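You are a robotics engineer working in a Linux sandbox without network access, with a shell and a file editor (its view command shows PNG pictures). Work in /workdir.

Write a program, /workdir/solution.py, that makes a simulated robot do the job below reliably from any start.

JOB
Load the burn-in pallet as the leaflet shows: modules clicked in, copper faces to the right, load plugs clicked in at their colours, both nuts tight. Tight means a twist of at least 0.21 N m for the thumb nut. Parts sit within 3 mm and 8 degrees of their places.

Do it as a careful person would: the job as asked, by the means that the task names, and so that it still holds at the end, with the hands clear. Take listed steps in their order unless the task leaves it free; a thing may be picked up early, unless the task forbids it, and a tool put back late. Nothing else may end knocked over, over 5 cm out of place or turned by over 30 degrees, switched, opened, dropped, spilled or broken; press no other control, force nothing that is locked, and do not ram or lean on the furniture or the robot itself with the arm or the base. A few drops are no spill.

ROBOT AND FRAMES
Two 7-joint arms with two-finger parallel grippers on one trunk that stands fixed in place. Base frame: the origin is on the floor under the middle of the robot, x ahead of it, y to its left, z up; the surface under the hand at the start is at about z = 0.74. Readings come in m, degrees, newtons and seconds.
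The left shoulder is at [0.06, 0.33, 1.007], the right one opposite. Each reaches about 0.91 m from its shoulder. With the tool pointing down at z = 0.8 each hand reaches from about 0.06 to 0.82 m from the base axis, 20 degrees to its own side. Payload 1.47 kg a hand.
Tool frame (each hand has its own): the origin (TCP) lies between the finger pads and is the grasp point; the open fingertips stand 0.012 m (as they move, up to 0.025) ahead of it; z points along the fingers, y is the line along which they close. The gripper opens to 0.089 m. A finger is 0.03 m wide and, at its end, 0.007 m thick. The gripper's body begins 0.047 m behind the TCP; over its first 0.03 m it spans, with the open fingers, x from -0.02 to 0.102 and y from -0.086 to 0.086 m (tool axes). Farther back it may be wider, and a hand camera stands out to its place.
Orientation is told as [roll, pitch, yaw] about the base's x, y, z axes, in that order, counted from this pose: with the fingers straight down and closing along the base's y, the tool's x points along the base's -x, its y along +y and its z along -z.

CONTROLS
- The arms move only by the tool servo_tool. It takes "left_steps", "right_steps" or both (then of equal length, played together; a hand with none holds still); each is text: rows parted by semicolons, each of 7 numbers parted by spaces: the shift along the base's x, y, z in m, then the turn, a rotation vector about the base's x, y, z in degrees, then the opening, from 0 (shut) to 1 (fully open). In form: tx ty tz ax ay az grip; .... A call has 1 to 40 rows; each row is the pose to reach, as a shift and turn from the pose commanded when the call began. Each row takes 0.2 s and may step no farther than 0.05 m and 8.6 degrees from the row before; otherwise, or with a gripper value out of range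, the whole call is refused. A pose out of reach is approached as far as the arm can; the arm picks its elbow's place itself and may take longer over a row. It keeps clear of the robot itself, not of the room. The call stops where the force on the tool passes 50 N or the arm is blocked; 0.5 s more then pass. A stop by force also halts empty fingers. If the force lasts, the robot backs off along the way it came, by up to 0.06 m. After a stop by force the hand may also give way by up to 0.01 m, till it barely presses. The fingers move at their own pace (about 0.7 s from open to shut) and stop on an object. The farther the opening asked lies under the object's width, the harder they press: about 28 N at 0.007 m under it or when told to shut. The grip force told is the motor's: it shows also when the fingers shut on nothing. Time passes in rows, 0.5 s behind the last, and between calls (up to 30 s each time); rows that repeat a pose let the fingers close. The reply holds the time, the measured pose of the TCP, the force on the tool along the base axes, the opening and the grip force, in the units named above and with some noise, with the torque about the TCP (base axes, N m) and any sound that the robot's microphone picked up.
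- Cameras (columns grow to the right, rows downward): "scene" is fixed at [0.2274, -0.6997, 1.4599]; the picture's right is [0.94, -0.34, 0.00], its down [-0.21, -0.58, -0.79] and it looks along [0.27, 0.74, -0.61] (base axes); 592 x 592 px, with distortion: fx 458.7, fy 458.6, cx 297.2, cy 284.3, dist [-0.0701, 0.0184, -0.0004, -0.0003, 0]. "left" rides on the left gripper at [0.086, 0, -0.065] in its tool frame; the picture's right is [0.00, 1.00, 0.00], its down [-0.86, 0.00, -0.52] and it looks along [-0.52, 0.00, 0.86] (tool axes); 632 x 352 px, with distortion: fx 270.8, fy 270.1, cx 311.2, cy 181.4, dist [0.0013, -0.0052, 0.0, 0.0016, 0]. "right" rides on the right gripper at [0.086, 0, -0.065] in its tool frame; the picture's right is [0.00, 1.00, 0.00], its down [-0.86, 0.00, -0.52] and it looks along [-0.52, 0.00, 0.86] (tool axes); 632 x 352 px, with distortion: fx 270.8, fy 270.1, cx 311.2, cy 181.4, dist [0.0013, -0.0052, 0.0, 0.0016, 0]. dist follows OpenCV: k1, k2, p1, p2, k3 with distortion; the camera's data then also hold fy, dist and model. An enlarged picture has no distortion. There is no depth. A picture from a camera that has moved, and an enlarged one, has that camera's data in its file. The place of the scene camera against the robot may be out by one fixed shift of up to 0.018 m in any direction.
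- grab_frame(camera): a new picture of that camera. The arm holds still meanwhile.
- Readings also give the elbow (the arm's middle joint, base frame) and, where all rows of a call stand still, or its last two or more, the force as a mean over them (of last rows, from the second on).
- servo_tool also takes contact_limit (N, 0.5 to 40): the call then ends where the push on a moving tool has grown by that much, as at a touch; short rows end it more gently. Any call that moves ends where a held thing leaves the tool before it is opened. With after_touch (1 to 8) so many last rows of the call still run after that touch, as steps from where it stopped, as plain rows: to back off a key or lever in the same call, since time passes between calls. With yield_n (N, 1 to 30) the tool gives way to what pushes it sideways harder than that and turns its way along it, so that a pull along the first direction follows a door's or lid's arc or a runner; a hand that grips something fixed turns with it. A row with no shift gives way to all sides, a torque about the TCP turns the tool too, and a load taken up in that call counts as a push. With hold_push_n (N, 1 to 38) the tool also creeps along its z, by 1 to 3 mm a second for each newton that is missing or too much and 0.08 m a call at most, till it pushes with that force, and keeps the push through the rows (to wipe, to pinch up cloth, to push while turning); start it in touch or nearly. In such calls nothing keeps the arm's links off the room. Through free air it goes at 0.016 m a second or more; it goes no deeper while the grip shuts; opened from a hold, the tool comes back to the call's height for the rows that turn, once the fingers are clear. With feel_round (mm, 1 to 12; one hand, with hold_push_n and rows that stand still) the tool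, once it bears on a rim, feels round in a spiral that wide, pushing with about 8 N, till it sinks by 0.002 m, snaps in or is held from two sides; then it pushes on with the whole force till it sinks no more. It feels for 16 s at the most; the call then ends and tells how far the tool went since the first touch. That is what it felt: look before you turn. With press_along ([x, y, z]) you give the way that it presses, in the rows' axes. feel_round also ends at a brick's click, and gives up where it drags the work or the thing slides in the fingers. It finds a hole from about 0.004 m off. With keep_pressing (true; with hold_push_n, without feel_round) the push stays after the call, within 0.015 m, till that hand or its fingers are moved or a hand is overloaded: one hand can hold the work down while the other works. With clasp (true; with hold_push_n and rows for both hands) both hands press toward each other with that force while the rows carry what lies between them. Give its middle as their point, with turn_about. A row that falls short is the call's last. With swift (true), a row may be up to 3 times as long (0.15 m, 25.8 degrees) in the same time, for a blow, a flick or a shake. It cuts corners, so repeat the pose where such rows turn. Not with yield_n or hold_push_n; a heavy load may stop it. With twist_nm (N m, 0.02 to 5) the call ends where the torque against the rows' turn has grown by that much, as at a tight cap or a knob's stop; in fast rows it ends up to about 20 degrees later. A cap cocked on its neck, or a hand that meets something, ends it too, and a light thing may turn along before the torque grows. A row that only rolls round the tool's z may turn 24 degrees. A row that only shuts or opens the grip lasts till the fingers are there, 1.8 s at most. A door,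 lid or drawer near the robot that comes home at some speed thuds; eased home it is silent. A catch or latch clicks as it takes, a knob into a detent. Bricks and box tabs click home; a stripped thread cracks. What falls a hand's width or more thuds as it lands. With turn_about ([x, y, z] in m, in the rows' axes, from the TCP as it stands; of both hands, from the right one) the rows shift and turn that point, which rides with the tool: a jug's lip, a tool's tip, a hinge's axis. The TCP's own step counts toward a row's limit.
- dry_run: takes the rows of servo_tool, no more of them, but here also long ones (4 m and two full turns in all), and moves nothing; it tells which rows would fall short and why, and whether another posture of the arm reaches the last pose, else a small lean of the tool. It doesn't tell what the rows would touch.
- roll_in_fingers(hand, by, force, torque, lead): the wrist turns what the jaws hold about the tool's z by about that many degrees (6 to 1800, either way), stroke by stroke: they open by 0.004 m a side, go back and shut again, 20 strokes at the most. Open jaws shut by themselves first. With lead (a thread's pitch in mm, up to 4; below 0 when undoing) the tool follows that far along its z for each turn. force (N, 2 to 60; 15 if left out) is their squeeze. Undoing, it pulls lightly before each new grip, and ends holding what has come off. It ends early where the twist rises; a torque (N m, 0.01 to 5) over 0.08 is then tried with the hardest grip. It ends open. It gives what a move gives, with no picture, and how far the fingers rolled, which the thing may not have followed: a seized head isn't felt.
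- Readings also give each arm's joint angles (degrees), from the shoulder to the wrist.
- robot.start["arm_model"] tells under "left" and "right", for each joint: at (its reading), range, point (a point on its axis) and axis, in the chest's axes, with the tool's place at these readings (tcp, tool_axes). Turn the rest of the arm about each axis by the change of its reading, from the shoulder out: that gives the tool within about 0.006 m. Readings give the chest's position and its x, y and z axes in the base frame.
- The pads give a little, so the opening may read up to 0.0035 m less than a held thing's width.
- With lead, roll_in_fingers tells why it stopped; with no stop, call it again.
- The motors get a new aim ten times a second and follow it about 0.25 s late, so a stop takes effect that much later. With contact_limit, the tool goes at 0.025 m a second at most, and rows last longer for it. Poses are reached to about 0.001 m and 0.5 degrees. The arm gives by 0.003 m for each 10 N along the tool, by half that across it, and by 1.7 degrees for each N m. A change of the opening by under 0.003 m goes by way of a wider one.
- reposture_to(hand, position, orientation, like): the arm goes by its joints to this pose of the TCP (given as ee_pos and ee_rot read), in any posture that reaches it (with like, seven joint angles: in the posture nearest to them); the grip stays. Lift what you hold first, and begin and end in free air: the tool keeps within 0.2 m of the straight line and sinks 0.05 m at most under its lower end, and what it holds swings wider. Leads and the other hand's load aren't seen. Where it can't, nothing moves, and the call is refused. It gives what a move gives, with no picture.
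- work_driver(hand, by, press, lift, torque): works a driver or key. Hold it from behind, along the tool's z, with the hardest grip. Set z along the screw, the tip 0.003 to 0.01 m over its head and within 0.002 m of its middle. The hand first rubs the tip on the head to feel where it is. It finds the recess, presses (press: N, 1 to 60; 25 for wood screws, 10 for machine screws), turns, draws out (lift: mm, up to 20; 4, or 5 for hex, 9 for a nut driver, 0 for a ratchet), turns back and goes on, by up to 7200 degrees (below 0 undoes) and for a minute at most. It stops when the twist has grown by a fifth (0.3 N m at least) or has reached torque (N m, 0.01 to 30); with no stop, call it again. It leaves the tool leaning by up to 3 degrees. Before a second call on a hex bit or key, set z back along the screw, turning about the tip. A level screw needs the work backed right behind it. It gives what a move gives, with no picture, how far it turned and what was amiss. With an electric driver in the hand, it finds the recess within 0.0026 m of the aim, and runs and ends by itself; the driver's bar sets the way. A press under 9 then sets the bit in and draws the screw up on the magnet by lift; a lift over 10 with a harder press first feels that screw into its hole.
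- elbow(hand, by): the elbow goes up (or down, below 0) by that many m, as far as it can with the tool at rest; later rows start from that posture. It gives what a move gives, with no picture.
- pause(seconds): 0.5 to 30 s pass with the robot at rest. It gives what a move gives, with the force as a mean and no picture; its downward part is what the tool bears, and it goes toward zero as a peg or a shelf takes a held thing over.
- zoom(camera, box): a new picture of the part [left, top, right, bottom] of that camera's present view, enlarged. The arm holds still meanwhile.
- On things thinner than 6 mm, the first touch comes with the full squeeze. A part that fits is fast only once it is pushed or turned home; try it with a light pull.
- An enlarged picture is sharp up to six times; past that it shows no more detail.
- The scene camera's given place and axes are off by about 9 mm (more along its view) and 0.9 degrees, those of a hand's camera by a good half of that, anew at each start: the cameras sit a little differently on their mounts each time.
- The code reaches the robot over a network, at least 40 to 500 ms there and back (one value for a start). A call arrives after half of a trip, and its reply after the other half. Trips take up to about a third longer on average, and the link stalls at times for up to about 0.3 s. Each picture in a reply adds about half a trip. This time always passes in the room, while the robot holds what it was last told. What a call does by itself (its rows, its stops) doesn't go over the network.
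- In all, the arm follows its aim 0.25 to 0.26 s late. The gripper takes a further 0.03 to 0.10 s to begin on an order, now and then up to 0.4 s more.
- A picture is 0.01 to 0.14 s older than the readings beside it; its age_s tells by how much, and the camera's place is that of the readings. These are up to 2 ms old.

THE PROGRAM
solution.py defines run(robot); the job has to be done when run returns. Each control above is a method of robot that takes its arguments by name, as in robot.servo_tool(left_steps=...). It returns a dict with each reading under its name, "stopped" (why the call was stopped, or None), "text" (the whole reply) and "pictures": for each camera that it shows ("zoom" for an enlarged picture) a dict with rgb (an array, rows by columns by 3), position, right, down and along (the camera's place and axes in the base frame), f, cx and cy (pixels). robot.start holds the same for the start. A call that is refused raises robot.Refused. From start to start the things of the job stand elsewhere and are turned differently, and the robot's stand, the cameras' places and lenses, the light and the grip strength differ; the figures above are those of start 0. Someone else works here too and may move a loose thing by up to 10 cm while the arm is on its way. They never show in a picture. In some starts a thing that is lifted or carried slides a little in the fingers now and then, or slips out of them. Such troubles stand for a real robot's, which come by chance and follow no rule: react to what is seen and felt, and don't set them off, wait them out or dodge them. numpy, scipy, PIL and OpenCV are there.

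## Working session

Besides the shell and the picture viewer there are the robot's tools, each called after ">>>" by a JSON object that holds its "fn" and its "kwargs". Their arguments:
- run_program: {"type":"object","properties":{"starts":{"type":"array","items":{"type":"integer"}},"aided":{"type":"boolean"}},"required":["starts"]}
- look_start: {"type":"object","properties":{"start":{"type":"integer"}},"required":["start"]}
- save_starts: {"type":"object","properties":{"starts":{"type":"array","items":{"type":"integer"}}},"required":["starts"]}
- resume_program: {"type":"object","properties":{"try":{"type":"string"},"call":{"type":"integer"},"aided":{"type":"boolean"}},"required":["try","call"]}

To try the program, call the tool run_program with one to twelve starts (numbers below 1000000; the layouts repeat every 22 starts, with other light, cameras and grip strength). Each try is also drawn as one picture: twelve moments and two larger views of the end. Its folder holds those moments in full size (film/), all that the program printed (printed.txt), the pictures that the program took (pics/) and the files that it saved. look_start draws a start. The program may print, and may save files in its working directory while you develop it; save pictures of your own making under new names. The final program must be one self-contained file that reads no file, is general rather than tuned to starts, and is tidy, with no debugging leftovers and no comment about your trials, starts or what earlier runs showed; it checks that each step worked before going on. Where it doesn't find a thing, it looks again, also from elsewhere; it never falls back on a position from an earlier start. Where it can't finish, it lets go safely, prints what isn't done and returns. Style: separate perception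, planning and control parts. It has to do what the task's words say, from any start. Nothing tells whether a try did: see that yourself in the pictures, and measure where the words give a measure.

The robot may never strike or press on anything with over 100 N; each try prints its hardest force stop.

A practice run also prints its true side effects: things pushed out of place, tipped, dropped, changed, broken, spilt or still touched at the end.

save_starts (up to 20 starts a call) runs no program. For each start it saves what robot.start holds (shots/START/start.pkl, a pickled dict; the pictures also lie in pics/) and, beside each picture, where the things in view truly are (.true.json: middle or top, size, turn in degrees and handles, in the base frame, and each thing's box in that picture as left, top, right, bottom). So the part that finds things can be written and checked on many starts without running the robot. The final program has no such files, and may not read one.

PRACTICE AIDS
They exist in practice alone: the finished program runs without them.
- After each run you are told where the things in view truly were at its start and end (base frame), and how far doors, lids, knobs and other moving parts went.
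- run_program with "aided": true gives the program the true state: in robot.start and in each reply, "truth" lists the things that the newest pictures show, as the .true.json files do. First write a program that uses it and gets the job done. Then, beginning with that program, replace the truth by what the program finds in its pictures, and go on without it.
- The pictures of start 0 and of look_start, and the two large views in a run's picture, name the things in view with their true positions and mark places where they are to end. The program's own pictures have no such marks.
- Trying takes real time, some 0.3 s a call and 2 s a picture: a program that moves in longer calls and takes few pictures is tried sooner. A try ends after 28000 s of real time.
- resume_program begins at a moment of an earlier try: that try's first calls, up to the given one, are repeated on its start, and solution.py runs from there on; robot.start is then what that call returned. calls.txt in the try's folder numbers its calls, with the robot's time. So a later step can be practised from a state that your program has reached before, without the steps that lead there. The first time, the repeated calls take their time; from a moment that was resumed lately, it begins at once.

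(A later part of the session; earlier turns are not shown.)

View /tmp/m.png

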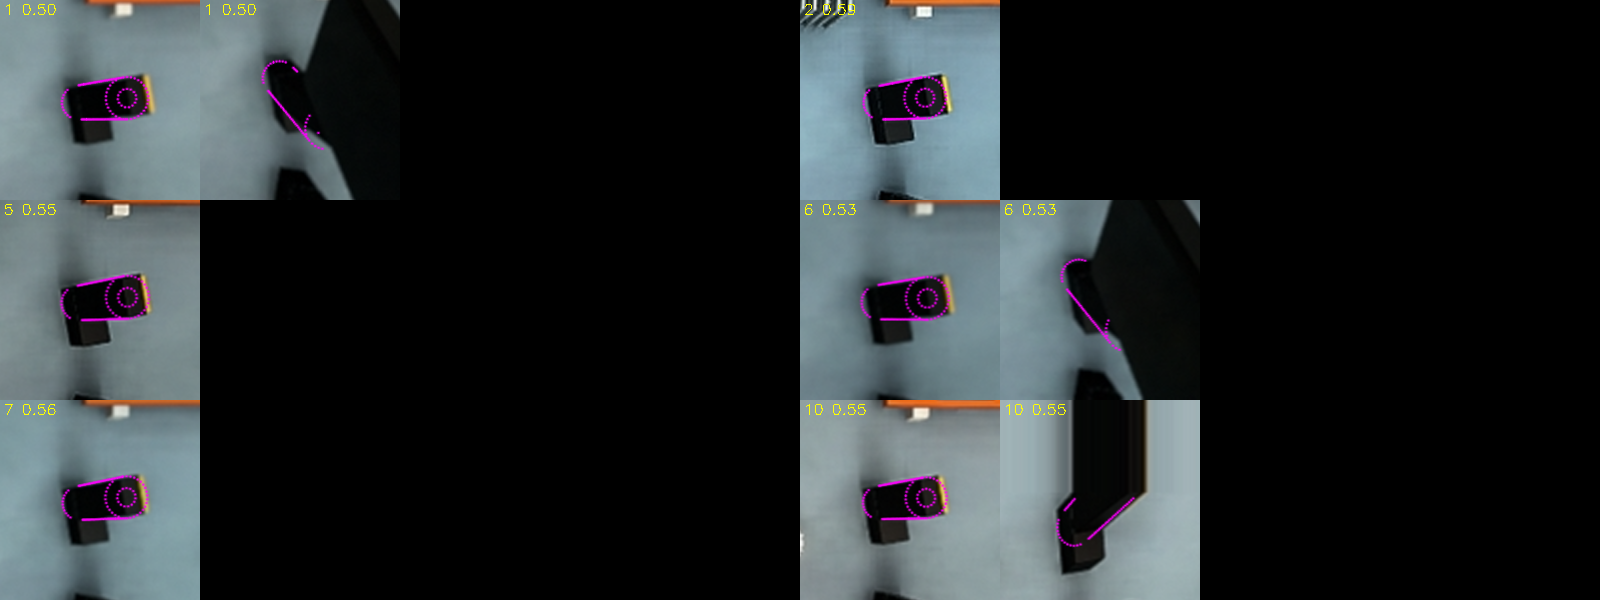

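```bash
cd /workdir/dev; (timeout 570 python3 p2.py "range(0,20,2)" > /tmp/p2a.txt 2>&1 &  timeout 570 python3 p2.py "range(1,20,2)" > /tmp/p2b.txt 2>&1; wait); cat /tmp/p2a.txt /tmp/p2b.txt | cut -c1-260
```

```text
layout 0 [0.6039 0.122  0.7399] -91
    module l 2.4 t30/30 g8/8 5s | l 0.3 t0/0 g8/8 | l 0.3 t0/0 g8/8 | l 0.6 t0/0 g8/8 | l 2.6 t-30/-30 g8/8 | rev l0.3/40 l0.3/40 l3.5/42 l3.6/42 l0.3/40
    sink l 0.4 t0/0 g8/8 | l 0.4 t0/0 g8/8 | l 0.4 t0/0 g8/8 | r 1.6 t10/10 g8/8 | r 1.6 t10/10 g8/8
    plug r 0.3 t0/0 g8/8 | CARRY w32 r 13.4 t10/10 g8/8 3s | l 6.1 t-40/50 g8/3 | r 8.3 t-30/60 g3/3 | r 6.3 t-40/50 g8/3 | rev r0.3/30 l0.3/30 l0.4/30 l0.3/30
    sleeve l 0.6 t10/10 g8/8 3s | l 0.7 t10/10 g8/8
    bar SLIDE w28 r 9.1 t20/20 g3/5 6s | l 1.2 t0/0 g8/8
    nut l 0.4 t0/0 g8/8 | r 0.3 t0/0 g8/8 | rev l0.4/30 r0.4/30
    time 28
layout 2 [ 0.5881 -0.0238  0.7397] -89
    module l 2.4 t30/30 g8/8 | r 0.3 t0/0 g8/8 | l 0.3 t0/0 g8/8 | r 0.4 t0/0 g8/8 | l 3.6 t-20/-20 g8/5 | rev l0.3/40 r0.3/40 r3.6/42 r0.3/40 l3.6/42
    sink l 0.4 t0/0 g8/8 | r 0.5 t0/0 g8/8 | r 1.1 t-10/-10 g8/8 | r 1.6 t10/10 g5/8 | CARRY w38 r 9.1 t40/40 g8/8 | r 0.4 t0/0 g8/8
    plug l 4.7 t50/-40 g8/8 | r 0.3 t0/0 g8/8 | r 0.3 t0/0 g8/8 | CARRY w32 r 12.3 t10/10 g8/8 3s | r 6.2 t-40/50 g8/3 | CARRY w42 r 14.0 t-30/-30 g8/8 3s | l 6.1 t-40/50 g8/3 | rev r0.3/30 l0.3/30 l0.3/30 l0.3/30 r0.3/30
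    sleeve r 0.4 t0/0 g8/8 3s | l 0.4 t0/0 g8/8 2s
    bar SLIDE w28 r 9.2 t10/10 g8/3 4s | l 2.4 t0/0 g8/8
    nut r 0.4 t0/0 g8/8 | l 0.6 t0/0 g8/8 | rev r0.4/30 l0.4/30
    time 26
layout 4 [0.585  0.1059 0.7396] -91
    module l 2.6 t30/30 g8/8 3s | l 0.3 t0/0 g8/8 | l 0.3 t0/0 g8/8 | l 0.3 t0/0 g8/8 | l 2.6 t-30/-30 g8/8 | rev l0.3/40 l3.5/42 l0.3/40 l0.3/40 l3.8/48
    sink l 0.4 t0/0 g8/8 | r 2.7 t20/20 g8/8 | r 1.2 t10/10 g8/8 | r 0.7 t0/0 g8/8 | r 3.0 t20/20 g8/8
    plug CARRY w42 r 12.2 t20/20 g8/8 3s | l 4.9 t50/-40 g8/8 | r 9.0 t-30/60 g5/3 | r 5.1 t50/-40 g8/8 | r 0.9 t10/10 g8/8 | rev l0.3/30 r0.3/30 l0.3/30 l0.4/30
    sleeve l 0.6 t10/10 g8/8 4s | l 0.4 t0/0 g8/8 2s
    bar SLIDE w28 l 7.8 t10/10 g5/8 2s | l 1.4 t0/0 g8/8
    nut l 1.5 t0/0 g8/8 | CARRY w30 l 7.7 t30/30 g8/8 3s | r 0.4 t0/0 g8/8 | rev l0.4/30 r0.4/30
    time 25
layout 6 [ 0.5828 -0.0197  0.7397] -90
    module r 2.4 t30/30 g8/8 2s | r 0.5 t0/0 g8/8 | l 0.3 t0/0 g8/8 | l 0.3 t0/0 g8/8 | l 2.5 t30/30 g8/8 | rev r3.6/42 l0.3/40 r0.3/40 r0.3/40 l3.6/42
    sink l 0.4 t0/0 g8/8 | l 0.4 t0/0 g8/8 | l 0.4 t0/0 g8/8 | r 0.7 t0/0 g8/8 | r 1.7 t10/10 g8/8
    plug r 0.3 t0/0 g8/8 | r 6.3 t-40/50 g8/3 | r 6.7 t-30/60 g8/3 | r 6.3 t-40/50 g8/3 | r 0.3 t0/0 g8/8 | rev r0.3/30 l0.3/30 l0.3/30 r0.3/30 l0.3/30
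    sleeve r 2.7 t20/20 g8/8 5s | l 0.4 t0/0 g8/8 2s
    bar SLIDE w28 r 8.1 t10/10 g8/5 | l 2.4 t0/0 g8/8
    nut CARRY w30 r 5.7 t0/0 g8/8 3s | r 0.4 t0/0 g8/8 | CARRY w30 l 9.7 t30/30 g8/8 | l 0.4 t0/0 g8/8 | rev r0.4/30 l0.4/30
    time 25
layout 8 [ 0.6008 -0.0302  0.7399] -92
    module l 2.4 t30/30 g8/8 | r 0.4 t0/0 g8/8 | l 0.4 t0/0 g8/8 | l 0.3 t0/0 g8/8 | l 7.2 t-10/-10 g5/3 | rev r0.3/40 r3.2/52 l0.3/40 r0.3/40 l3.6/42
    sink l 0.4 t0/0 g8/8 | r 0.6 t0/0 g8/8 | r 0.4 t0/0 g8/8 | r 0.4 t0/0 g8/8 | r 0.5 t0/0 g8/8
    plug r 5.1 t-40/50 g8/5 | CARRY w32 r 11.7 t0/0 g8/8 3s | l 6.2 t-40/50 g8/3 | CARRY w32 r 12.0 t0/0 g8/8 3s | r 6.2 t-40/50 g8/3 | CARRY w32 r 13.7 t20/20 g8/8 3s | l 6.1 t-40/50 g8/3 | r 7.1 t40/-50 g8/3 | rev l0.3/30 r0.3/30 l0.3/30 r0.3/30 r0.3/30
    sleeve CARRY w22 l 5.8 t0/0 g8/8 15s | r 0.4 t0/0 g8/8 3s | l 0.7 t10/10 g8/8
    bar SLIDE w28 l 9.7 t10/10 g5/8 7s | l 3.8 t10/10 g5/8
    nut CARRY w30 r 5.7 t0/0 g8/8 3s | r 0.4 t0/0 g8/8 | CARRY w30 l 6.8 t20/20 g8/8 3s | l 0.4 t0/0 g8/8 | rev r0.4/30 l0.4/30
    time 49
layout 10 [ 0.534  -0.0271  0.7394] -84
    module r 2.4 t30/30 g8/8 | l 0.3 t0/0 g8/8 | l 0.4 t0/0 g8/8 | l 0.3 t0/0 g8/8 | l 2.7 t30/30 g8/8 | rev r3.6/42 r0.3/40 r0.3/40 l0.4/46 r3.6/42
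    sink r 0.4 t0/0 g8/8 | r 0.4 t0/0 g8/8 | r 0.4 t0/0 g8/8 | r 0.8 t10/10 g8/8 | r 1.3 t10/10 g8/8
    plug r 0.3 t0/0 g8/8 | r 1.8 t0/0 g8/3 | CARRY w42 r 16.1 t40/40 g8/8 3s | r 6.4 t40/-50 g8/3 | CARRY w32 r 11.7 t0/0 g8/8 3s | l 6.3 t40/-50 g8/3 | r 0.3 t0/0 g8/8 | rev l0.3/30 l0.3/30 l0.3/30 r0.3/30 l0.3/30
    sleeve l 1.9 t10/10 g8/8 | l 2.5 t20/20 g8/8
    bar SLIDE w28 r 7.6 t10/10 g5/8 | l 2.1 t0/0 g8/8
    nut l 0.4 t0/0 g8/8 | r 0.4 t0/0 g8/8 | rev r0.4/30 l0.4/30
    time 20
layout 12 [0.5834 0.0808 0.7397] -90
    module r 2.4 t30/30 g8/8 2s | l 0.3 t0/0 g8/8 | l 0.4 t0/0 g8/8 | l 1.8 t0/0 g3/8 | l 2.3 t30/30 g8/8 | rev r3.6/42 r0.3/40 l0.3/40 l0.3/40 l3.5/48
    sink l 0.4 t0/0 g8/8 | l 0.4 t0/0 g8/8 | r 0.8 t10/10 g8/8 | r 0.4 t0/0 g8/8 | r 0.4 t0/0 g8/8
    plug CARRY w42 r 11.5 t10/10 g8/8 2s | r 5.0 t50/-40 g8/8 | CARRY w32 r 13.3 t0/0 g3/8 9s | r 6.2 t-40/50 g8/3 | CARRY w32 r 11.6 t0/0 g8/8 4s | l 6.1 t-40/50 g8/3 | r 0.3 t0/0 g8/8 | r 0.5 t10/10 g8/8 | rev r0.3/30 r0.3/30 l0.3/30 r0.3/30 l0.3/30
    sleeve l 0.7 t10/10 g8/8 3s | l 0.4 t0/0 g8/8
    bar l 4.3 t10/10 g8/8
    nut CARRY w30 r 5.7 t0/0 g8/8 2s | r 0.4 t0/0 g8/8 | CARRY w30 l 6.0 t10/10 g8/8 | l 0.4 t0/0 g8/8 | rev r0.4/30 l0.4/30
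    time 33
layout 14 [ 0.5424 -0.0379  0.7395] -91
    module l 2.4 t30/30 g8/8 | l 0.3 t0/0 g8/8 | l 0.3 t0/0 g8/8 | l 0.3 t0/0 g8/8 | l 2.5 t-30/-30 g8/8 | rev l0.3/40 r0.3/40 l0.3/40 r3.6/42 l3.6/42
    sink r 0.4 t0/0 g8/8 | r 0.4 t0/0 g8/8 | r 0.4 t0/0 g8/8 | r 0.9 t0/0 g8/8 | r 2.1 t10/10 g8/8
    plug r 0.3 t0/0 g8/8 | r 1.8 t0/0 g8/3 | CARRY w32 r 12.9 t10/10 g8/8 2s | l 6.4 t40/-50 g8/3 | r 10.0 t-30/60 g5/3 2s | r 0.3 t0/0 g8/8 | rev r0.3/30 l0.3/30 l0.3/30 r0.3/30 l0.3/30
    sleeve l 2.3 t10/10 g8/8 3s | l 0.7 t10/10 g8/8
    bar SLIDE w28 r 8.1 t10/10 g8/5 2s | l 2.0 t0/0 g8/8
    nut l 0.5 t0/0 g8/8 | r 0.4 t0/0 g8/8 | rev r0.4/30 l0.4/30
    time 19
layout 16 [0.502  0.1009 0.7397] 148
    module l 2.4 t-30/-30 g8/8 | l 2.4 t-30/-30 g8/8 | l 0.3 t0/0 g8/8 | l 0.3 t0/0 g8/8 | l 1.7 t-10/-10 g8/8 | rev r3.6/42 r0.4/46 r0.3/40 r3.4/48 r0.3/40
    sink r 0.4 t0/0 g8/8 | r 0.4 t0/0 g8/8 | l 0.4 t0/0 g8/8 | r 0.5 t0/0 g8/8 | r 1.0 t10/10 g8/8
    plug r 0.3 t0/0 g8/8 | r 0.4 t0/0 g8/8 | CARRY w32 r 13.9 t20/20 g8/8 2s | l 6.2 t40/-50 g8/3 | r 7.0 t60/-30 g8/3 | CARRY w32 r 11.9 t0/0 g8/8 2s | l 6.4 t-40/50 g8/3 | rev l0.3/30 l0.3/30 l0.3/30 l0.3/30 l0.3/30
    sleeve l 0.5 t0/0 g8/8 4s | l 0.7 t-10/-10 g8/8
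    bar SLIDE w28 l 6.7 t-10/-10 g8/8 | l 0.9 t0/0 g8/8
    nut r 0.4 t0/0 g8/8 | CARRY w30 l 7.8 t30/30 g8/8 | l 0.3 t0/0 g8/8 | rev r0.4/30 l0.4/30
    time 19
layout 18 [0.5656 0.1414 0.7395] -93
    module l 2.7 t30/30 g8/8 | l 0.3 t0/0 g8/8 | l 0.5 t0/0 g8/8 | l 0.5 t0/0 g8/8 | rev l0.4/46 l0.4/46 l4.1/46 l0.3/40
    sink l 0.3 t0/0 g8/8 | l 0.4 t0/0 g8/8 | l 0.8 t10/10 g8/8 | r 0.8 t10/10 g8/8 | r 0.4 t0/0 g8/8
    plug CARRY w42 r 12.7 t30/30 g8/8 | l 4.9 t50/-40 g8/8 | r 9.2 t-40/50 g5/3 | r 8.3 t40/-50 g8/3 | r 0.5 t10/10 g8/8 | CARRY w32 r 12.1 t0/0 g8/8 3s | r 6.2 t-40/50 g8/3 | rev r0.3/30 r0.3/30 r0.3/30 l0.4/30 l0.4/30
    sleeve r 0.6 t10/10 g8/8 3s | l 0.7 t10/10 g8/8
    bar l 1.4 t0/0 g8/8
    nut r 0.4 t0/0 g8/8 | l 2.2 t0/0 g8/8 | rev l0.4/30 l0.4/30
    time 16
layout 1 [ 0.4648 -0.0212  0.7398] 157
    module l 2.4 t-30/-30 g8/8 5s | l 0.3 t0/0 g8/8 | l 0.5 t0/0 g8/8 | r 2.4 t30/30 g8/8 | l 0.5 t0/0 g8/8 | rev r0.3/40 r3.2/52 r0.3/40 r3.6/42 r0.4/46
    sink l 0.4 t0/0 g8/8 3s | r 0.4 t0/0 g8/8 | r 0.4 t0/0 g8/8 | r 1.2 t10/10 g8/8 | r 2.3 t10/10 g8/8
    plug r 0.3 t0/0 g8/8 | r 1.8 t0/0 g8/3 | CARRY w32 r 12.3 t10/10 g8/8 3s | l 6.4 t30/-60 g8/3 | r 0.3 t0/0 g8/8 | r 0.3 t0/0 g8/8 | rev l0.3/30 l0.3/30 l0.3/30 l0.3/30 l0.3/30
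    sleeve l 0.5 t0/0 g8/8 2s | l 0.6 t10/10 g8/8
    bar SLIDE w28 l 7.1 t10/10 g8/8 4s | l 0.8 t0/0 g8/8
    nut r 0.4 t0/0 g8/8 | CARRY w30 l 6.8 t20/20 g8/8 2s | r 0.4 t0/0 g8/8 | rev r0.4/30 r0.4/30
    time 28
layout 3 [0.5996 0.1249 0.7396] -93
    module l 2.4 t30/30 g8/8 2s | l 0.3 t0/0 g8/8 | l 0.7 t0/0 g8/8 | l 0.8 t0/0 g8/8 | l 2.6 t-30/-30 g8/8 | rev l0.4/46 l0.3/40 l0.4/46 l3.5/42 l3.6/42
    sink l 0.4 t0/0 g8/8 | l 0.4 t0/0 g8/8 | l 0.4 t0/0 g8/8 | r 0.9 t10/10 g8/8 | r 2.5 t10/10 g3/8
    plug r 0.3 t0/0 g8/8 | r 6.9 t-40/50 g5/3 | r 6.2 t40/-50 g8/3 | l 6.2 t-40/50 g8/3 | r 6.3 t40/-50 g8/3 | rev r0.3/30 l0.3/30 l0.3/30 l0.4/30 r0.3/30
    sleeve l 0.6 t10/10 g8/8 4s | l 0.7 t0/0 g8/8 4s
    bar l 4.4 t10/10 g8/8
    nut l 0.5 t0/0 g8/8 | r 0.4 t0/0 g8/8 | rev r0.4/30 l0.4/30
    time 18
layout 5 [ 0.5958 -0.0146  0.7395] -91
    module l 2.4 t30/30 g8/8 | r 0.3 t0/0 g8/8 | l 0.3 t0/0 g8/8 | l 0.3 t0/0 g8/8 | l 4.3 t-20/-20 g8/5 | rev r3.6/43 r0.3/40 r0.3/40 l3.6/42 l0.3/40
    sink l 0.4 t0/0 g8/8 | l 0.5 t0/0 g8/8 | r 0.4 t0/0 g8/8 | r 0.4 t0/0 g8/8 | r 0.8 t10/10 g8/8
    plug l 4.7 t50/-40 g8/8 | CARRY w32 r 12.3 t10/10 g8/8 3s | l 6.4 t40/-50 g8/3 | r 6.2 t40/-50 g8/3 | CARRY w42 r 12.3 t0/0 g8/8 5s | l 6.2 t-40/50 g8/3 | r 6.3 t-40/50 g8/3 | rev l0.3/30 l0.3/30 l0.3/30 r0.3/30 r0.3/30
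    sleeve r 0.6 t10/10 g8/8 2s | l 0.8 t10/10 g8/8
    bar CARRY w28 l 11.1 t30/30 g5/8 5s | r 0.8 t0/0 g8/8
    nut l 0.7 t0/0 g8/8 | r 0.4 t0/0 g8/8 | rev r0.4/30 l0.4/30
    time 28
layout 7 [0.515  0.0162 0.7396] 6
    module l 2.4 t-20/-20 g8/5 2s | r 2.4 t30/30 g8/8 | r 0.3 t0/0 g8/8 | l 0.3 t0/0 g8/8 | l 0.4 t0/0 g8/8 | rev r0.3/40 l3.5/48 l3.7/42 l0.3/40 l0.3/40
    sink r 0.4 t0/0 g8/8 | r 0.4 t0/0 g8/8 | r 0.4 t0/0 g8/8 | r 0.4 t0/0 g8/8 | CARRY w41 r 13.3 t50/50 g5/8 L 3s | l 0.4 t0/0 g8/8
    plug r 5.2 t-40/50 g8/5 | r 0.3 t0/0 g8/8 | r 6.3 t40/-50 g8/3 | r 0.3 t0/0 g8/8 | r 6.6 t30/-60 g8/3 | rev r0.3/30 r0.3/30 r0.3/30 l0.3/30 l0.3/30
    sleeve l 0.5 t0/0 g8/8 3s | l 0.7 t10/10 g8/8
    bar CARRY w28 r 10.2 t12/10 g10/8 L 4s | r 0.8 t0/0 g8/8
    nut r 0.4 t0/0 g8/8 | l 0.5 t0/0 g8/8 | rev r0.4/30 l0.6/30
    time 23
layout 9 [0.5771 0.0814 0.7395] -90
    module l 2.4 t30/30 g8/8 2s | l 0.3 t0/0 g8/8 | l 0.3 t0/0 g8/8 | l 0.3 t0/0 g8/8 | r 2.5 t30/30 g8/8 | rev l3.6/42 l0.3/40 r0.3/40 l0.3/40 r3.6/42
    sink l 0.4 t0/0 g8/8 | l 1.3 t10/10 g8/8 | r 0.8 t10/10 g8/8 | r 0.4 t0/0 g8/8 | r 6.1 t30/30 g8/8
    plug r 5.4 t-30/60 g8/8 | r 1.9 t0/0 g8/3 | CARRY w42 r 13.0 t20/20 g8/8 3s | r 6.3 t-40/50 g8/3 | CARRY w32 r 11.7 t0/0 g8/8 3s | l 6.1 t-40/50 g8/3 | r 0.5 t10/10 g8/8 | rev r0.3/30 r0.3/30 r0.3/30 l0.3/30 l0.3/30
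    sleeve l 0.6 t10/10 g8/8 4s | l 0.6 t10/10 g8/8 2s
    bar l 4.0 t10/10 g8/8
    nut CARRY w30 r 5.7 t0/0 g8/8 3s | r 0.4 t0/0 g8/8 | CARRY w30 l 5.9 t10/10 g8/8 3s | l 0.4 t0/0 g8/8 | rev r0.4/30 l0.4/30
    time 27
layout 11 [0.5323 0.132  0.7394] -66
    module l 2.4 t30/30 g8/8 | l 0.4 t0/0 g8/8 | l 0.3 t0/0 g8/8 | l 0.5 t0/0 g8/8 | l 3.0 t-30/-30 g8/5 | rev l0.4/46 l3.4/52 r3.6/42 l0.4/46 l0.3/40
    sink l 0.4 t0/0 g8/8 | l 0.8 t10/10 g8/8 | l 0.6 t0/0 g8/8 | r 1.6 t10/10 g8/8 | r 3.6 t20/20 g8/8
    plug CARRY w32 r 12.3 t0/0 g3/8 12s | r 5.0 t50/-40 g8/8 | CARRY w32 r 11.4 t0/0 g8/8 3s | r 6.0 t-40/50 g8/3 | r 6.3 t40/-50 g8/3 | CARRY w42 r 13.1 t10/10 g5/8 6s | r 6.3 t-40/50 g8/3 | CARRY w32 r 12.5 t10/10 g8/8 3s | r 6.2 t-40/50 g8/3 | rev l0.3/30 r
    sleeve l 0.4 t0/0 g8/8 2s | l 3.6 t20/20 g8/8
    bar l 3.1 t0/0 g8/8
    nut l 1.0 t0/0 g8/8 | r 0.4 t0/0 g8/8 | rev r0.4/30 l0.4/30
    time 38
layout 13 [0.4885 0.0673 0.7393] -8
    module l 2.4 t-30/-30 g8/8 2s | l 0.4 t0/0 g8/8 | l 0.5 t0/0 g8/8 | l 0.4 t0/0 g8/8 | l 2.5 t30/30 g8/8 | rev l3.6/42 r0.4/46 l3.6/42 r0.3/40 r0.3/40
    sink r 0.4 t0/0 g8/8 | r 0.4 t0/0 g8/8 | l 0.4 t0/0 g8/8 | r 2.2 t10/10 g8/8
    plug r 0.3 t0/0 g8/8 | r 6.3 t50/-40 g8/3 | CARRY w42 r 12.2 t0/0 g8/8 3s | l 6.0 t40/-50 g8/3 | r 6.3 t40/-50 g8/3 | r 0.3 t0/0 g8/8 | rev l0.3/30 r0.3/30 l0.3/30 l0.3/30 r0.3/30
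    sleeve l 0.5 t0/0 g8/8 3s | l 2.7 t20/20 g8/8
    bar CARRY w28 l 9.5 t7/0 g7/8 L 3s | l 0.8 t0/0 g8/8
    nut r 0.4 t0/0 g8/8 | CARRY w30 l 5.9 t10/10 g8/8 3s | l 0.3 t0/0 g8/8 | rev r0.4/30 l0.4/30
    time 23
layout 15 [0.4774 0.0714 0.7397] -94
    module l 2.4 t30/30 g8/8 2s | l 0.3 t0/0 g8/8 | l 0.3 t0/0 g8/8 | l 0.4 t0/0 g8/8 | l 2.6 t-30/-30 g8/8 | rev r0.4/46 r3.6/45 r0.3/40 l0.3/40 l3.6/43
    sink l 0.4 t0/0 g8/8 | r 0.4 t0/0 g8/8 | l 0.4 t0/0 g8/8 | r 0.4 t0/0 g8/8 | CARRY w38 r 8.4 t30/30 g8/8 | l 0.4 t0/0 g8/8
    plug r 7.0 t-30/60 g5/8 | CARRY w32 r 11.9 t0/0 g8/8 3s | l 6.4 t60/-30 g8/3 | CARRY w32 r 11.9 t0/0 g8/8 2s | l 6.4 t60/-30 g8/3 | r 6.1 t40/-50 g8/3 | r 0.3 t0/0 g8/8 | rev r0.3/30 l0.3/30 r0.3/30 r0.3/30 r0.3/30
    sleeve l 0.4 t0/0 g8/8 3s | l 0.4 t0/0 g8/8
    bar SLIDE w28 l 6.1 t10/10 g8/8 | l 0.8 t0/0 g8/8
    nut l 0.4 t0/0 g8/8 | r 0.4 t0/0 g8/8 | rev l0.4/30 l0.4/30
    time 22
layout 17 [0.5906 0.1002 0.7393] -89
    module l 2.4 t30/30 g8/8 | l 0.3 t0/0 g8/8 | l 0.6 t-10/-10 g8/8 | l 0.6 t0/0 g8/8 | l 2.6 t-30/-30 g8/8 | rev l3.6/42 r3.6/42 l0.3/40 l0.3/40 l0.3/40
    sink l 0.4 t0/0 g8/8 | l 0.4 t0/0 g8/8 | l 0.9 t0/0 g8/8 | r 0.8 t10/10 g8/8 | r 0.6 t0/0 g8/8
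    plug r 5.5 t40/-50 g8/8 | CARRY w32 r 12.6 t10/10 g8/8 3s | l 6.2 t-40/50 g8/3 | CARRY w42 r 12.2 t0/0 g8/8 4s | l 6.1 t-40/50 g8/3 | r 6.2 t40/-50 g8/3 | CARRY w32 r 11.7 t0/0 g8/8 3s | r 6.2 t50/-40 g8/3 | rev l0.3/30 r0.3/30 l0.3/30 r0.3/30 l0.3/30
    sleeve r 0.4 t0/0 g8/8 3s | l 2.9 t20/20 g8/8
    bar l 3.5 t10/10 g8/8
    nut l 0.8 t0/0 g8/8 | r 0.4 t0/0 g8/8 | rev r0.4/30 l0.4/30
    time 21
layout 19 [ 0.5182 -0.0117  0.7397] -91
    module l 2.4 t-30/-30 g8/8 | l 0.3 t0/0 g8/8 | l 0.3 t0/0 g8/8 | l 0.5 t0/0 g8/8 | l 2.6 t-30/-30 g8/8 | rev r3.6/42 l0.3/40 l0.3/40 l3.5/48 r0.3/40
    sink r 0.4 t0/0 g8/8 | r 0.5 t0/0 g8/8 | r 0.8 t10/10 g8/8 | r 3.1 t0/0 g3/8 | r 3.6 t20/20 g8/8
    plug r 5.2 t50/-40 g8/8 | r 6.3 t50/-40 g8/3 | r 8.0 t30/-60 g8/3 | r 0.5 t10/10 g8/8 | CARRY w32 r 11.9 t0/0 g8/8 2s | r 6.4 t-40/50 g8/3 | rev r0.3/30 l0.3/30 l0.3/30 r0.3/30 r0.3/30
    sleeve l 0.8 t10/10 g8/8 2s | l 0.4 t0/0 g8/8
    bar SLIDE w28 l 9.9 t20/20 g8/8 2s | l 1.1 t0/0 g8/8
    nut r 0.4 t0/0 g8/8 | CARRY w30 l 7.7 t30/30 g8/8 | l 0.4 t0/0 g8/8 | rev r0.4/30 l0.4/30
    time 16
```

```bash
cd /workdir; ls; wc -l src/*; cat dev/build.py; cat dev/harness.py
```

```text
data
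dev
old
pics
runs
shots
solution.py
src
start0
    17 src/00_header.py
   117 src/10_geometry.py
   101 src/20_shapes.py
   158 src/21_things.py
    82 src/22_kinds.py
    33 src/23_fittings.py
   168 src/30_views.py
   124 src/32_fit.py
   205 src/34_detect.py
   123 src/35_hunt.py
   236 src/36_bench.py
    57 src/38_held.py
   101 src/40_kinematics.py
   120 src/42_grasps.py
   302 src/44_plans.py
    77 src/46_routes.py
   156 src/50_arm.py
   115 src/52_mover.py
   120 src/54_scout.py
   250 src/56_handler.py
    97 src/58_job.py
  2759 total
"""build.py [final | key=value ...]: joins the source parts into solution.py (with the harness unless final)."""
import glob,sys
text='\n\n'.join(open(f).read().rstrip()+'\n' for f in sorted(glob.glob('/workdir/src/*.py')))
if sys.argv[1:]!=['final']:
    dev={k:int(v) if v.isdigit() else v for k,v in (a.split('=') for a in sys.argv[1:])}
    text="import os; os.environ['OPENBLAS_NUM_THREADS']='1'\n"+text+'\nDEV=%r\n'%dev+open('/workdir/dev/harness.py').read()
open('/workdir/solution.py','w').write(text); print(text.count('\n'),'lines')


# ---- development harness (not part of the final program) ----
import os as _os, pickle as _pickle, time as _time, traceback as _tb, functools as _ft
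np.set_printoptions(precision=1, suppress=True, linewidth=220)
_KINDS = {k.name: k for k in (PALLET, RACK, *PARTS)}


def _f(v):
    if isinstance(v, Pose): return 'P(%s y%.1f t%.1f)' % (' '.join('%.1f' % x for x in v.p * 1e3), split_rotation(v.R)[1] if v.R[2, 2] < 0 else v.yaw, min(tilt_of(v.R), 180 - tilt_of(v.R)))
    if isinstance(v, Thing): return '%s@%s' % (v, _f(v.pose))
    if isinstance(v, Stop): return 'Stop(%s o%.0f%s)' % (_f(v.tool), v.opening * 1e3, ' out %s' % (v.way_out * 1e3) if v.way_out[:2].any() else '')
    if isinstance(v, Carry): return 'Carry(%s %s w%.0f c%.1f %s %s)' % (v.use, v.hand, v.width * 1e3, v.cost, _f(v.pick), _f(v.place))
    if isinstance(v, Kind): return v.name
    if isinstance(v, (float, np.floating)): return '%.3f' % v
    if isinstance(v, np.ndarray): return str(v * 1e3) if v.size < 5 else 'arr'
    if isinstance(v, (list, tuple)): return '[%s]' % ' '.join(map(_f, v)) if len(v) < 4 else '[%d]' % len(v)
    if isinstance(v, (str, int, bool, np.bool_, np.integer)) or v is None: return str(v)
    return '.'


def _d(a, b, about=np.zeros(3)):
    return 'd%s r%s' % ((b(about) - a(about)) * 1e3, rotation_vector(b.R @ a.R.T))


class _Spy:
    def __init__(s, robot):
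        s.r, s.start, s.Refused, s.n, s.t = robot, robot.start, robot.Refused, 0, 0
        s.f, s.rec, s.truth, s.job, s.t0 = open('log.txt', 'w'), open('replies.pkl', 'wb'), [], None, _time.time()

    def log(s, *a): print(*a, file=s.f, flush=True)

    def __getattr__(s, name):
        def call(**kw):
            s.n += 1
            try: r = getattr(s.r, name)(**kw)
            except s.Refused as e:
                s.log('  #%d %s REFUSED %s' % (s.n, name, e)); raise
            _pickle.dump((s.n, name, kw, {k: v for k, v in r.items() if k not in ('pictures', 'arm_model')}), s.rec); s.rec.flush()
            if r.get('truth'): s.truth = r['truth']
            h = kw.get('hand') or kw.get('camera') or ('left' if 'left_steps' in kw else 'right')
            if name == 'zoom': s.log('  #%d zoom %s' % (s.n, h[0]), r.get('heard') or ''); return r
            s.t = r['time_s']
            if 'twist_nm' in kw: s.log('  = torque', r[h + '_ft_torque'], r['stopped'])
            rows = kw.get(h + '_steps', '').count(';') + 1
            opts = ' '.join('%s=%s' % (k[:7], v) for k, v in kw.items() if k in ('contact_limit', 'hold_push_n', 'feel_round', 'by', 'twist_nm'))
            more = [l[:150] for l in r['text'].split('\n') if not l.startswith(('left_', 'right_', 'chest', 'time_s', 'left joints', 'right joints', 'stops so far', 'truth'))]
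            more = [l.replace('the force on the tool changed by as much as was asked; the commanded pose now lies on the row\'s line, as far along as the tool got', 'TOUCH')[:130] for l in more]
            s.log('  #%d %.0fs %s %s n%d %s' % (s.n, s.t, name[:5], h[0], rows, opts), np.array(r[h + '_ee_pos']) * 1e3, r[h + '_ee_rot'], 'F', np.array(r.get(h + '_mean force') or r[h + '_force']), 'w%.1f' % (r[h + '_gripper_width'] * 1e3), 'q', np.int32(r[h + '_joint angles']) if name[:5] == 'repos' or rows > 12 else '', more or '')
            return r
        return call


def _state(job):
    B, m = job.bench, job.mover
    return dict(floor=B.floor, sockets=B.sockets, surface=np.packbits(B.surface), leaflets=np.uint8(B.leaflets * 500), clutter=np.uint8(B.clutter * 500 + .5),
                things=[(x.kind.name, x.pose.p, x.pose.R, x.colour, x.holder and x.holder.kind.name) for x in B.things], active=m.arm and m.arm.hand,
                arms={h: dict(mount=(a.camera.mount.p, a.camera.mount.R), shift=a.camera.shift, gains=a.camera.gains, aim=(a.aim.p, a.aim.R), doubt=a.doubt, clicks=a.clicks, opening=a.opening, offsets=a.offsets) for h, a in m.arms.items()})


def _restore(job, D):
    th, m = D['things'], job.mover
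    B = m.bench = Bench(Pose(*th[0][1:3]), D['sockets']); B.floor = D['floor']
    B.surface = np.unpackbits(D['surface'])[:B.surface.size].reshape(B.surface.shape) > 0
    B.leaflets, B.clutter = np.float32(D['leaflets']) / 500, np.float32(D['clutter']) / 500
    things = [Thing(_KINDS[name], Pose(p, R), c) for name, p, R, c, h in th[1:]]
    B.things += things
    for t, e in zip(things, th[1:]): t.holder = B.of_kind(_KINDS[e[4]])[0] if e[4] else None
    for h, a in m.arms.items():
        d = D['arms'][h]; a.camera.mount, a.camera.shift, a.camera.gains = Pose(*d['mount']), d['shift'], d['gains']
        a.aim, a.doubt, a.opening, a.offsets = Pose(*d['aim']), d['doubt'], d['opening'], d['offsets']; a.clicks = d.get('clicks', 0)
    m.arm = D['active'] and m.arms[D['active']]


def _trace(spy, owner, name, after=None):
    fn = owner[name] if isinstance(owner, dict) else getattr(owner, name)

    @_ft.wraps(fn)
    def traced(*a, **kw):
        t0, args = _time.process_time(), a if isinstance(owner, dict) else a[1:]
        text = ' '.join(_f(v) for v in args)
        if after is None: spy.log('>', name, text)
        try: r = fn(*a, **kw)
        except (Mishap, Stuck) as e:
            if not hasattr(e, 'told'): e.told = 1; spy.log('!! MISHAP', e, _f(getattr(e, 'where', None)))
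            raise
        if after: 
            more = after(r, *a)
            if more is not None: spy.log('  =', name, more, 'cpu%.1f' % (_time.process_time() - t0))
        return r
    owner.__setitem__(name, traced) if isinstance(owner, dict) else setattr(owner, name, traced)


def _odd_setup(job, kind, spy):
    """Practice: sets a part down gently in an unusual pose and forgets it."""
    B = job.bench; rng = DEV.setdefault('rng', np.random.default_rng(int(B.pallet.pose.p[0] * 1e7)))
    things = B.loose(kind, next_seat(B, kind)[1])
    tag = (kind.name, len(B.empty_seats(kind)))
    if not things or kind is BAR or DEV.get('tag') == tag: return
    DEV['tag'] = tag
    if rng.random() * 100 > DEV['odd']: return
    thing = things[rng.integers(len(things))]; planner = Planner(B, thing); start = planner.start(); relief = B.relief(0.0, without=[thing])
    for _ in range(60):
        on_edge = rng.random() < 0.6
        rest = kind.rests[rng.integers(len(kind.rests))]
        if on_edge:
            k = rng.integers(2); local = rng.uniform(-1, 1, 3) * (170, 85, 0); local[k] = np.sign(local[k]) * ((170, 85)[k] + rng.uniform(2, 7))
            x, y, _ = B.pallet.pose(local * MM)
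        else: x, y = rng.uniform(.3, .65), rng.uniform(-.35, .45)
        pose = kind.resting(rest, x, y, B.floor + 0.014 * on_edge, rng.uniform(0, 360))
        if FINE_CHART.lookup(relief, pose(part_points(kind))).max() > (0.0145 if on_edge else 0) or x < .27: continue
        carry = plan_carry(start, planner.site(pose))
        if carry:
            spy.log('== ODD', _f(thing), 'edge' * on_edge, _f(pose), 'up', pose.R[2])
            job.handler.run(thing, carry, None)
            job.handler.lose(thing, 'practice pose')


_real_run = run


def run(robot):
    spy, G = _Spy(robot), globals()
    spy.n = DEV.get('call', 0) if robot.start['time_s'] > 0 else 0

    def truth_of(kind, pose):
        near = [(np.linalg.norm((pose(kind.middle) - t['centre'])[:2]), i) for i, t in enumerate(spy.truth) if kind.name in t['name']]
        if not near or min(near)[0] > .12: return ''
        t = spy.truth[min(near)[1]]
        return 'truth-est %s yaw %s tilt %s' % ((t['centre'] - pose(kind.middle)) * 1e3, t.get('yaw'), t.get('tilt'))
    for owner, names in ((Handler, ('run', 'fit', 'set_down', 'slide', 'screw_on', 'secure')), (Scout, ('survey', 'refresh', 'find', 'find_pallet', 'look_round')), (Mover, ('park',))):
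        for name in names: _trace(spy, owner, name)
    _trace(spy, Handler, 'free_hand', lambda r, *a: _f(r) if r else None)
    for name in ('is_fast', 'run_down', 'prove_tight', 'push_home'): _trace(spy, Handler, name, lambda r, *a: str(r))
    _trace(spy, Bench, 'hunt', lambda r, B, kind, colour, views, point, reach: '%s %s at %s reach %.2f views %d -> %.2f %s %s' % (colour, kind.name, _f(point), reach, len(views), r[0], _f(r[1]), r[1] and truth_of(kind, r[1].pose)))
    _trace(spy, Bench, 'take_in', lambda r, B, t: '%s seated %s' % (_f(t), t.holder is not None))
    def slid(r, looks, held, view): return 'n %d %s' % (len(looks.edges), 'same' if r is held else 'SLID ' + _d(view.tool * held, view.tool * r))
    _trace(spy, G, 'pose_in_fingers', slid)
    _trace(spy, G, 'calibrate', lambda r, g, c, o: '%s mount %s' % (_f(r), _d(Pose(), c[0].camera.mount)))
    _trace(spy, G, 'plan_next', lambda r, *a: _f(a[2]))
    def load_spy(r, h):
        L = h.mover.load
        return '%s %s' % (L.thing, truth_of(L.thing.kind, r.tool * L.held))
    _trace(spy, Handler, 'look_at_load', load_spy)
    _trace(spy, G, 'squared_by_pads', lambda r, planned, actual: 'actual %s kept %s' % (_d(planned, actual), _d(planned, r)))
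    _trace(spy, Handler, 'insert', lambda r, h, tool, f: '%s off %s clicks %d' % (_f(r), (h.bench.pallet.pose.R.T @ (h.arm.pose.p - tool.p)) * 1e3, h.arm.clicks))
    add = Bench.add
    def add_spy(B, found, views, caution):
        found = list(found); add(B, found, views, caution)
        if found: spy.log('  = add: lacking', [(k.name, len(B.lacking(k))) for k in (RACK, *PARTS) if B.lacking(k)], ' '.join('%s:%.2f%s' % (t.kind.name[-4:], m, '*' * (t in B.things)) for m, t in sorted(found, key=lambda e: -e[0]) if m > .3))
    Bench.add = add_spy
    last = {}
    settle, follow = G['refit'], Bench.follow_pallet
    def settle_spy(*a, **kw):
        last['fit'] = settle(*a, **kw); last['from'] = a[1]; return last['fit']
    G['refit'] = settle_spy
    told = lambda r, B, t, v, *a: '%s %s views %d match %.2f %s %s' % (t, r, len(v), last['fit'][1], _d(last['from'], last['fit'][0], t.kind.middle), truth_of(t.kind, last['fit'][0]))
    _trace(spy, Bench, 'confirm', told); _trace(spy, Bench, 'shows', told)
    def follow_spy(B, views):
        before = B.pallet.pose; r = follow(B, views); c = B.covers(B.pallet)
        spy.log('  = follow_pallet', r, _d(before, B.pallet.pose), 'sup %.2f n %d' % (edge_support(PALLET.shape, B.pallet.pose, views, c), sum(s.count for s in scan_edges(PALLET.shape, B.pallet.pose, views, MM, c))))
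        return r
    Bench.follow_pallet = follow_spy
    advance, do = Job.advance, Job.do
    def advance_spy(job, kind):
        spy.log('== ADVANCE', kind.name, 'call', spy.n, 't %.0f real %.0f cpu %.0f' % (spy.t, _time.time() - spy.t0, _time.process_time()))
        _pickle.dump(_state(job), open('state_%d.pkl' % spy.n, 'wb'))
        DEV['count'] = DEV.get('count', 0) + 1
        if kind.name == DEV.get('until') or DEV['count'] > DEV.get('most', 999) or spy.t > DEV.get('cap', 2600): raise Stuck('dev stop')
        if DEV.get('odd') and job.bench.empty_seats(kind): _odd_setup(job, kind, spy)
        return advance(job, kind)
    Job.advance = advance_spy
    if robot.start['time_s'] > 0:
        Scout.survey = lambda self: None
        def do_resumed(job):
            _restore(job, _pickle.load(open('/workdir/runs/%s/state_%d.pkl' % (DEV['try'], DEV['call']), 'rb')))
            replies = open('/workdir/runs/%s/replies.pkl' % DEV['try'], 'rb')
            while True:
                n, name, kw, r = _pickle.load(replies)
                if name != 'zoom':
                    for a in job.mover.arms.values(): a.reply = r
                if n >= DEV['call']: break
            jump, Arm.jump = Arm.jump, lambda *a: setattr(Arm, 'jump', jump) if a[0].hand == 'right' else None
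            do(job)
        Job.do = do_resumed
        if 'left_ee_pos' not in robot.start: spy.start = dict(robot.start, **{h + k: v for h in SHOULDER for k, v in (('_ee_pos', [0, 0, 0]), ('_ee_rot', [0, 0, 0]))})
    try: _real_run(spy)
    except Exception:
        spy.log(_tb.format_exc()); print('CRASH', _tb.format_exc()[-600:])
    import resource; spy.log('== MEM', resource.getrusage(resource.RUSAGE_SELF).ru_maxrss // 1024)
    spy.log('== END t %.0f real %.0f cpu %.0f' % (spy.t, _time.time() - spy.t0, _time.process_time()))
```

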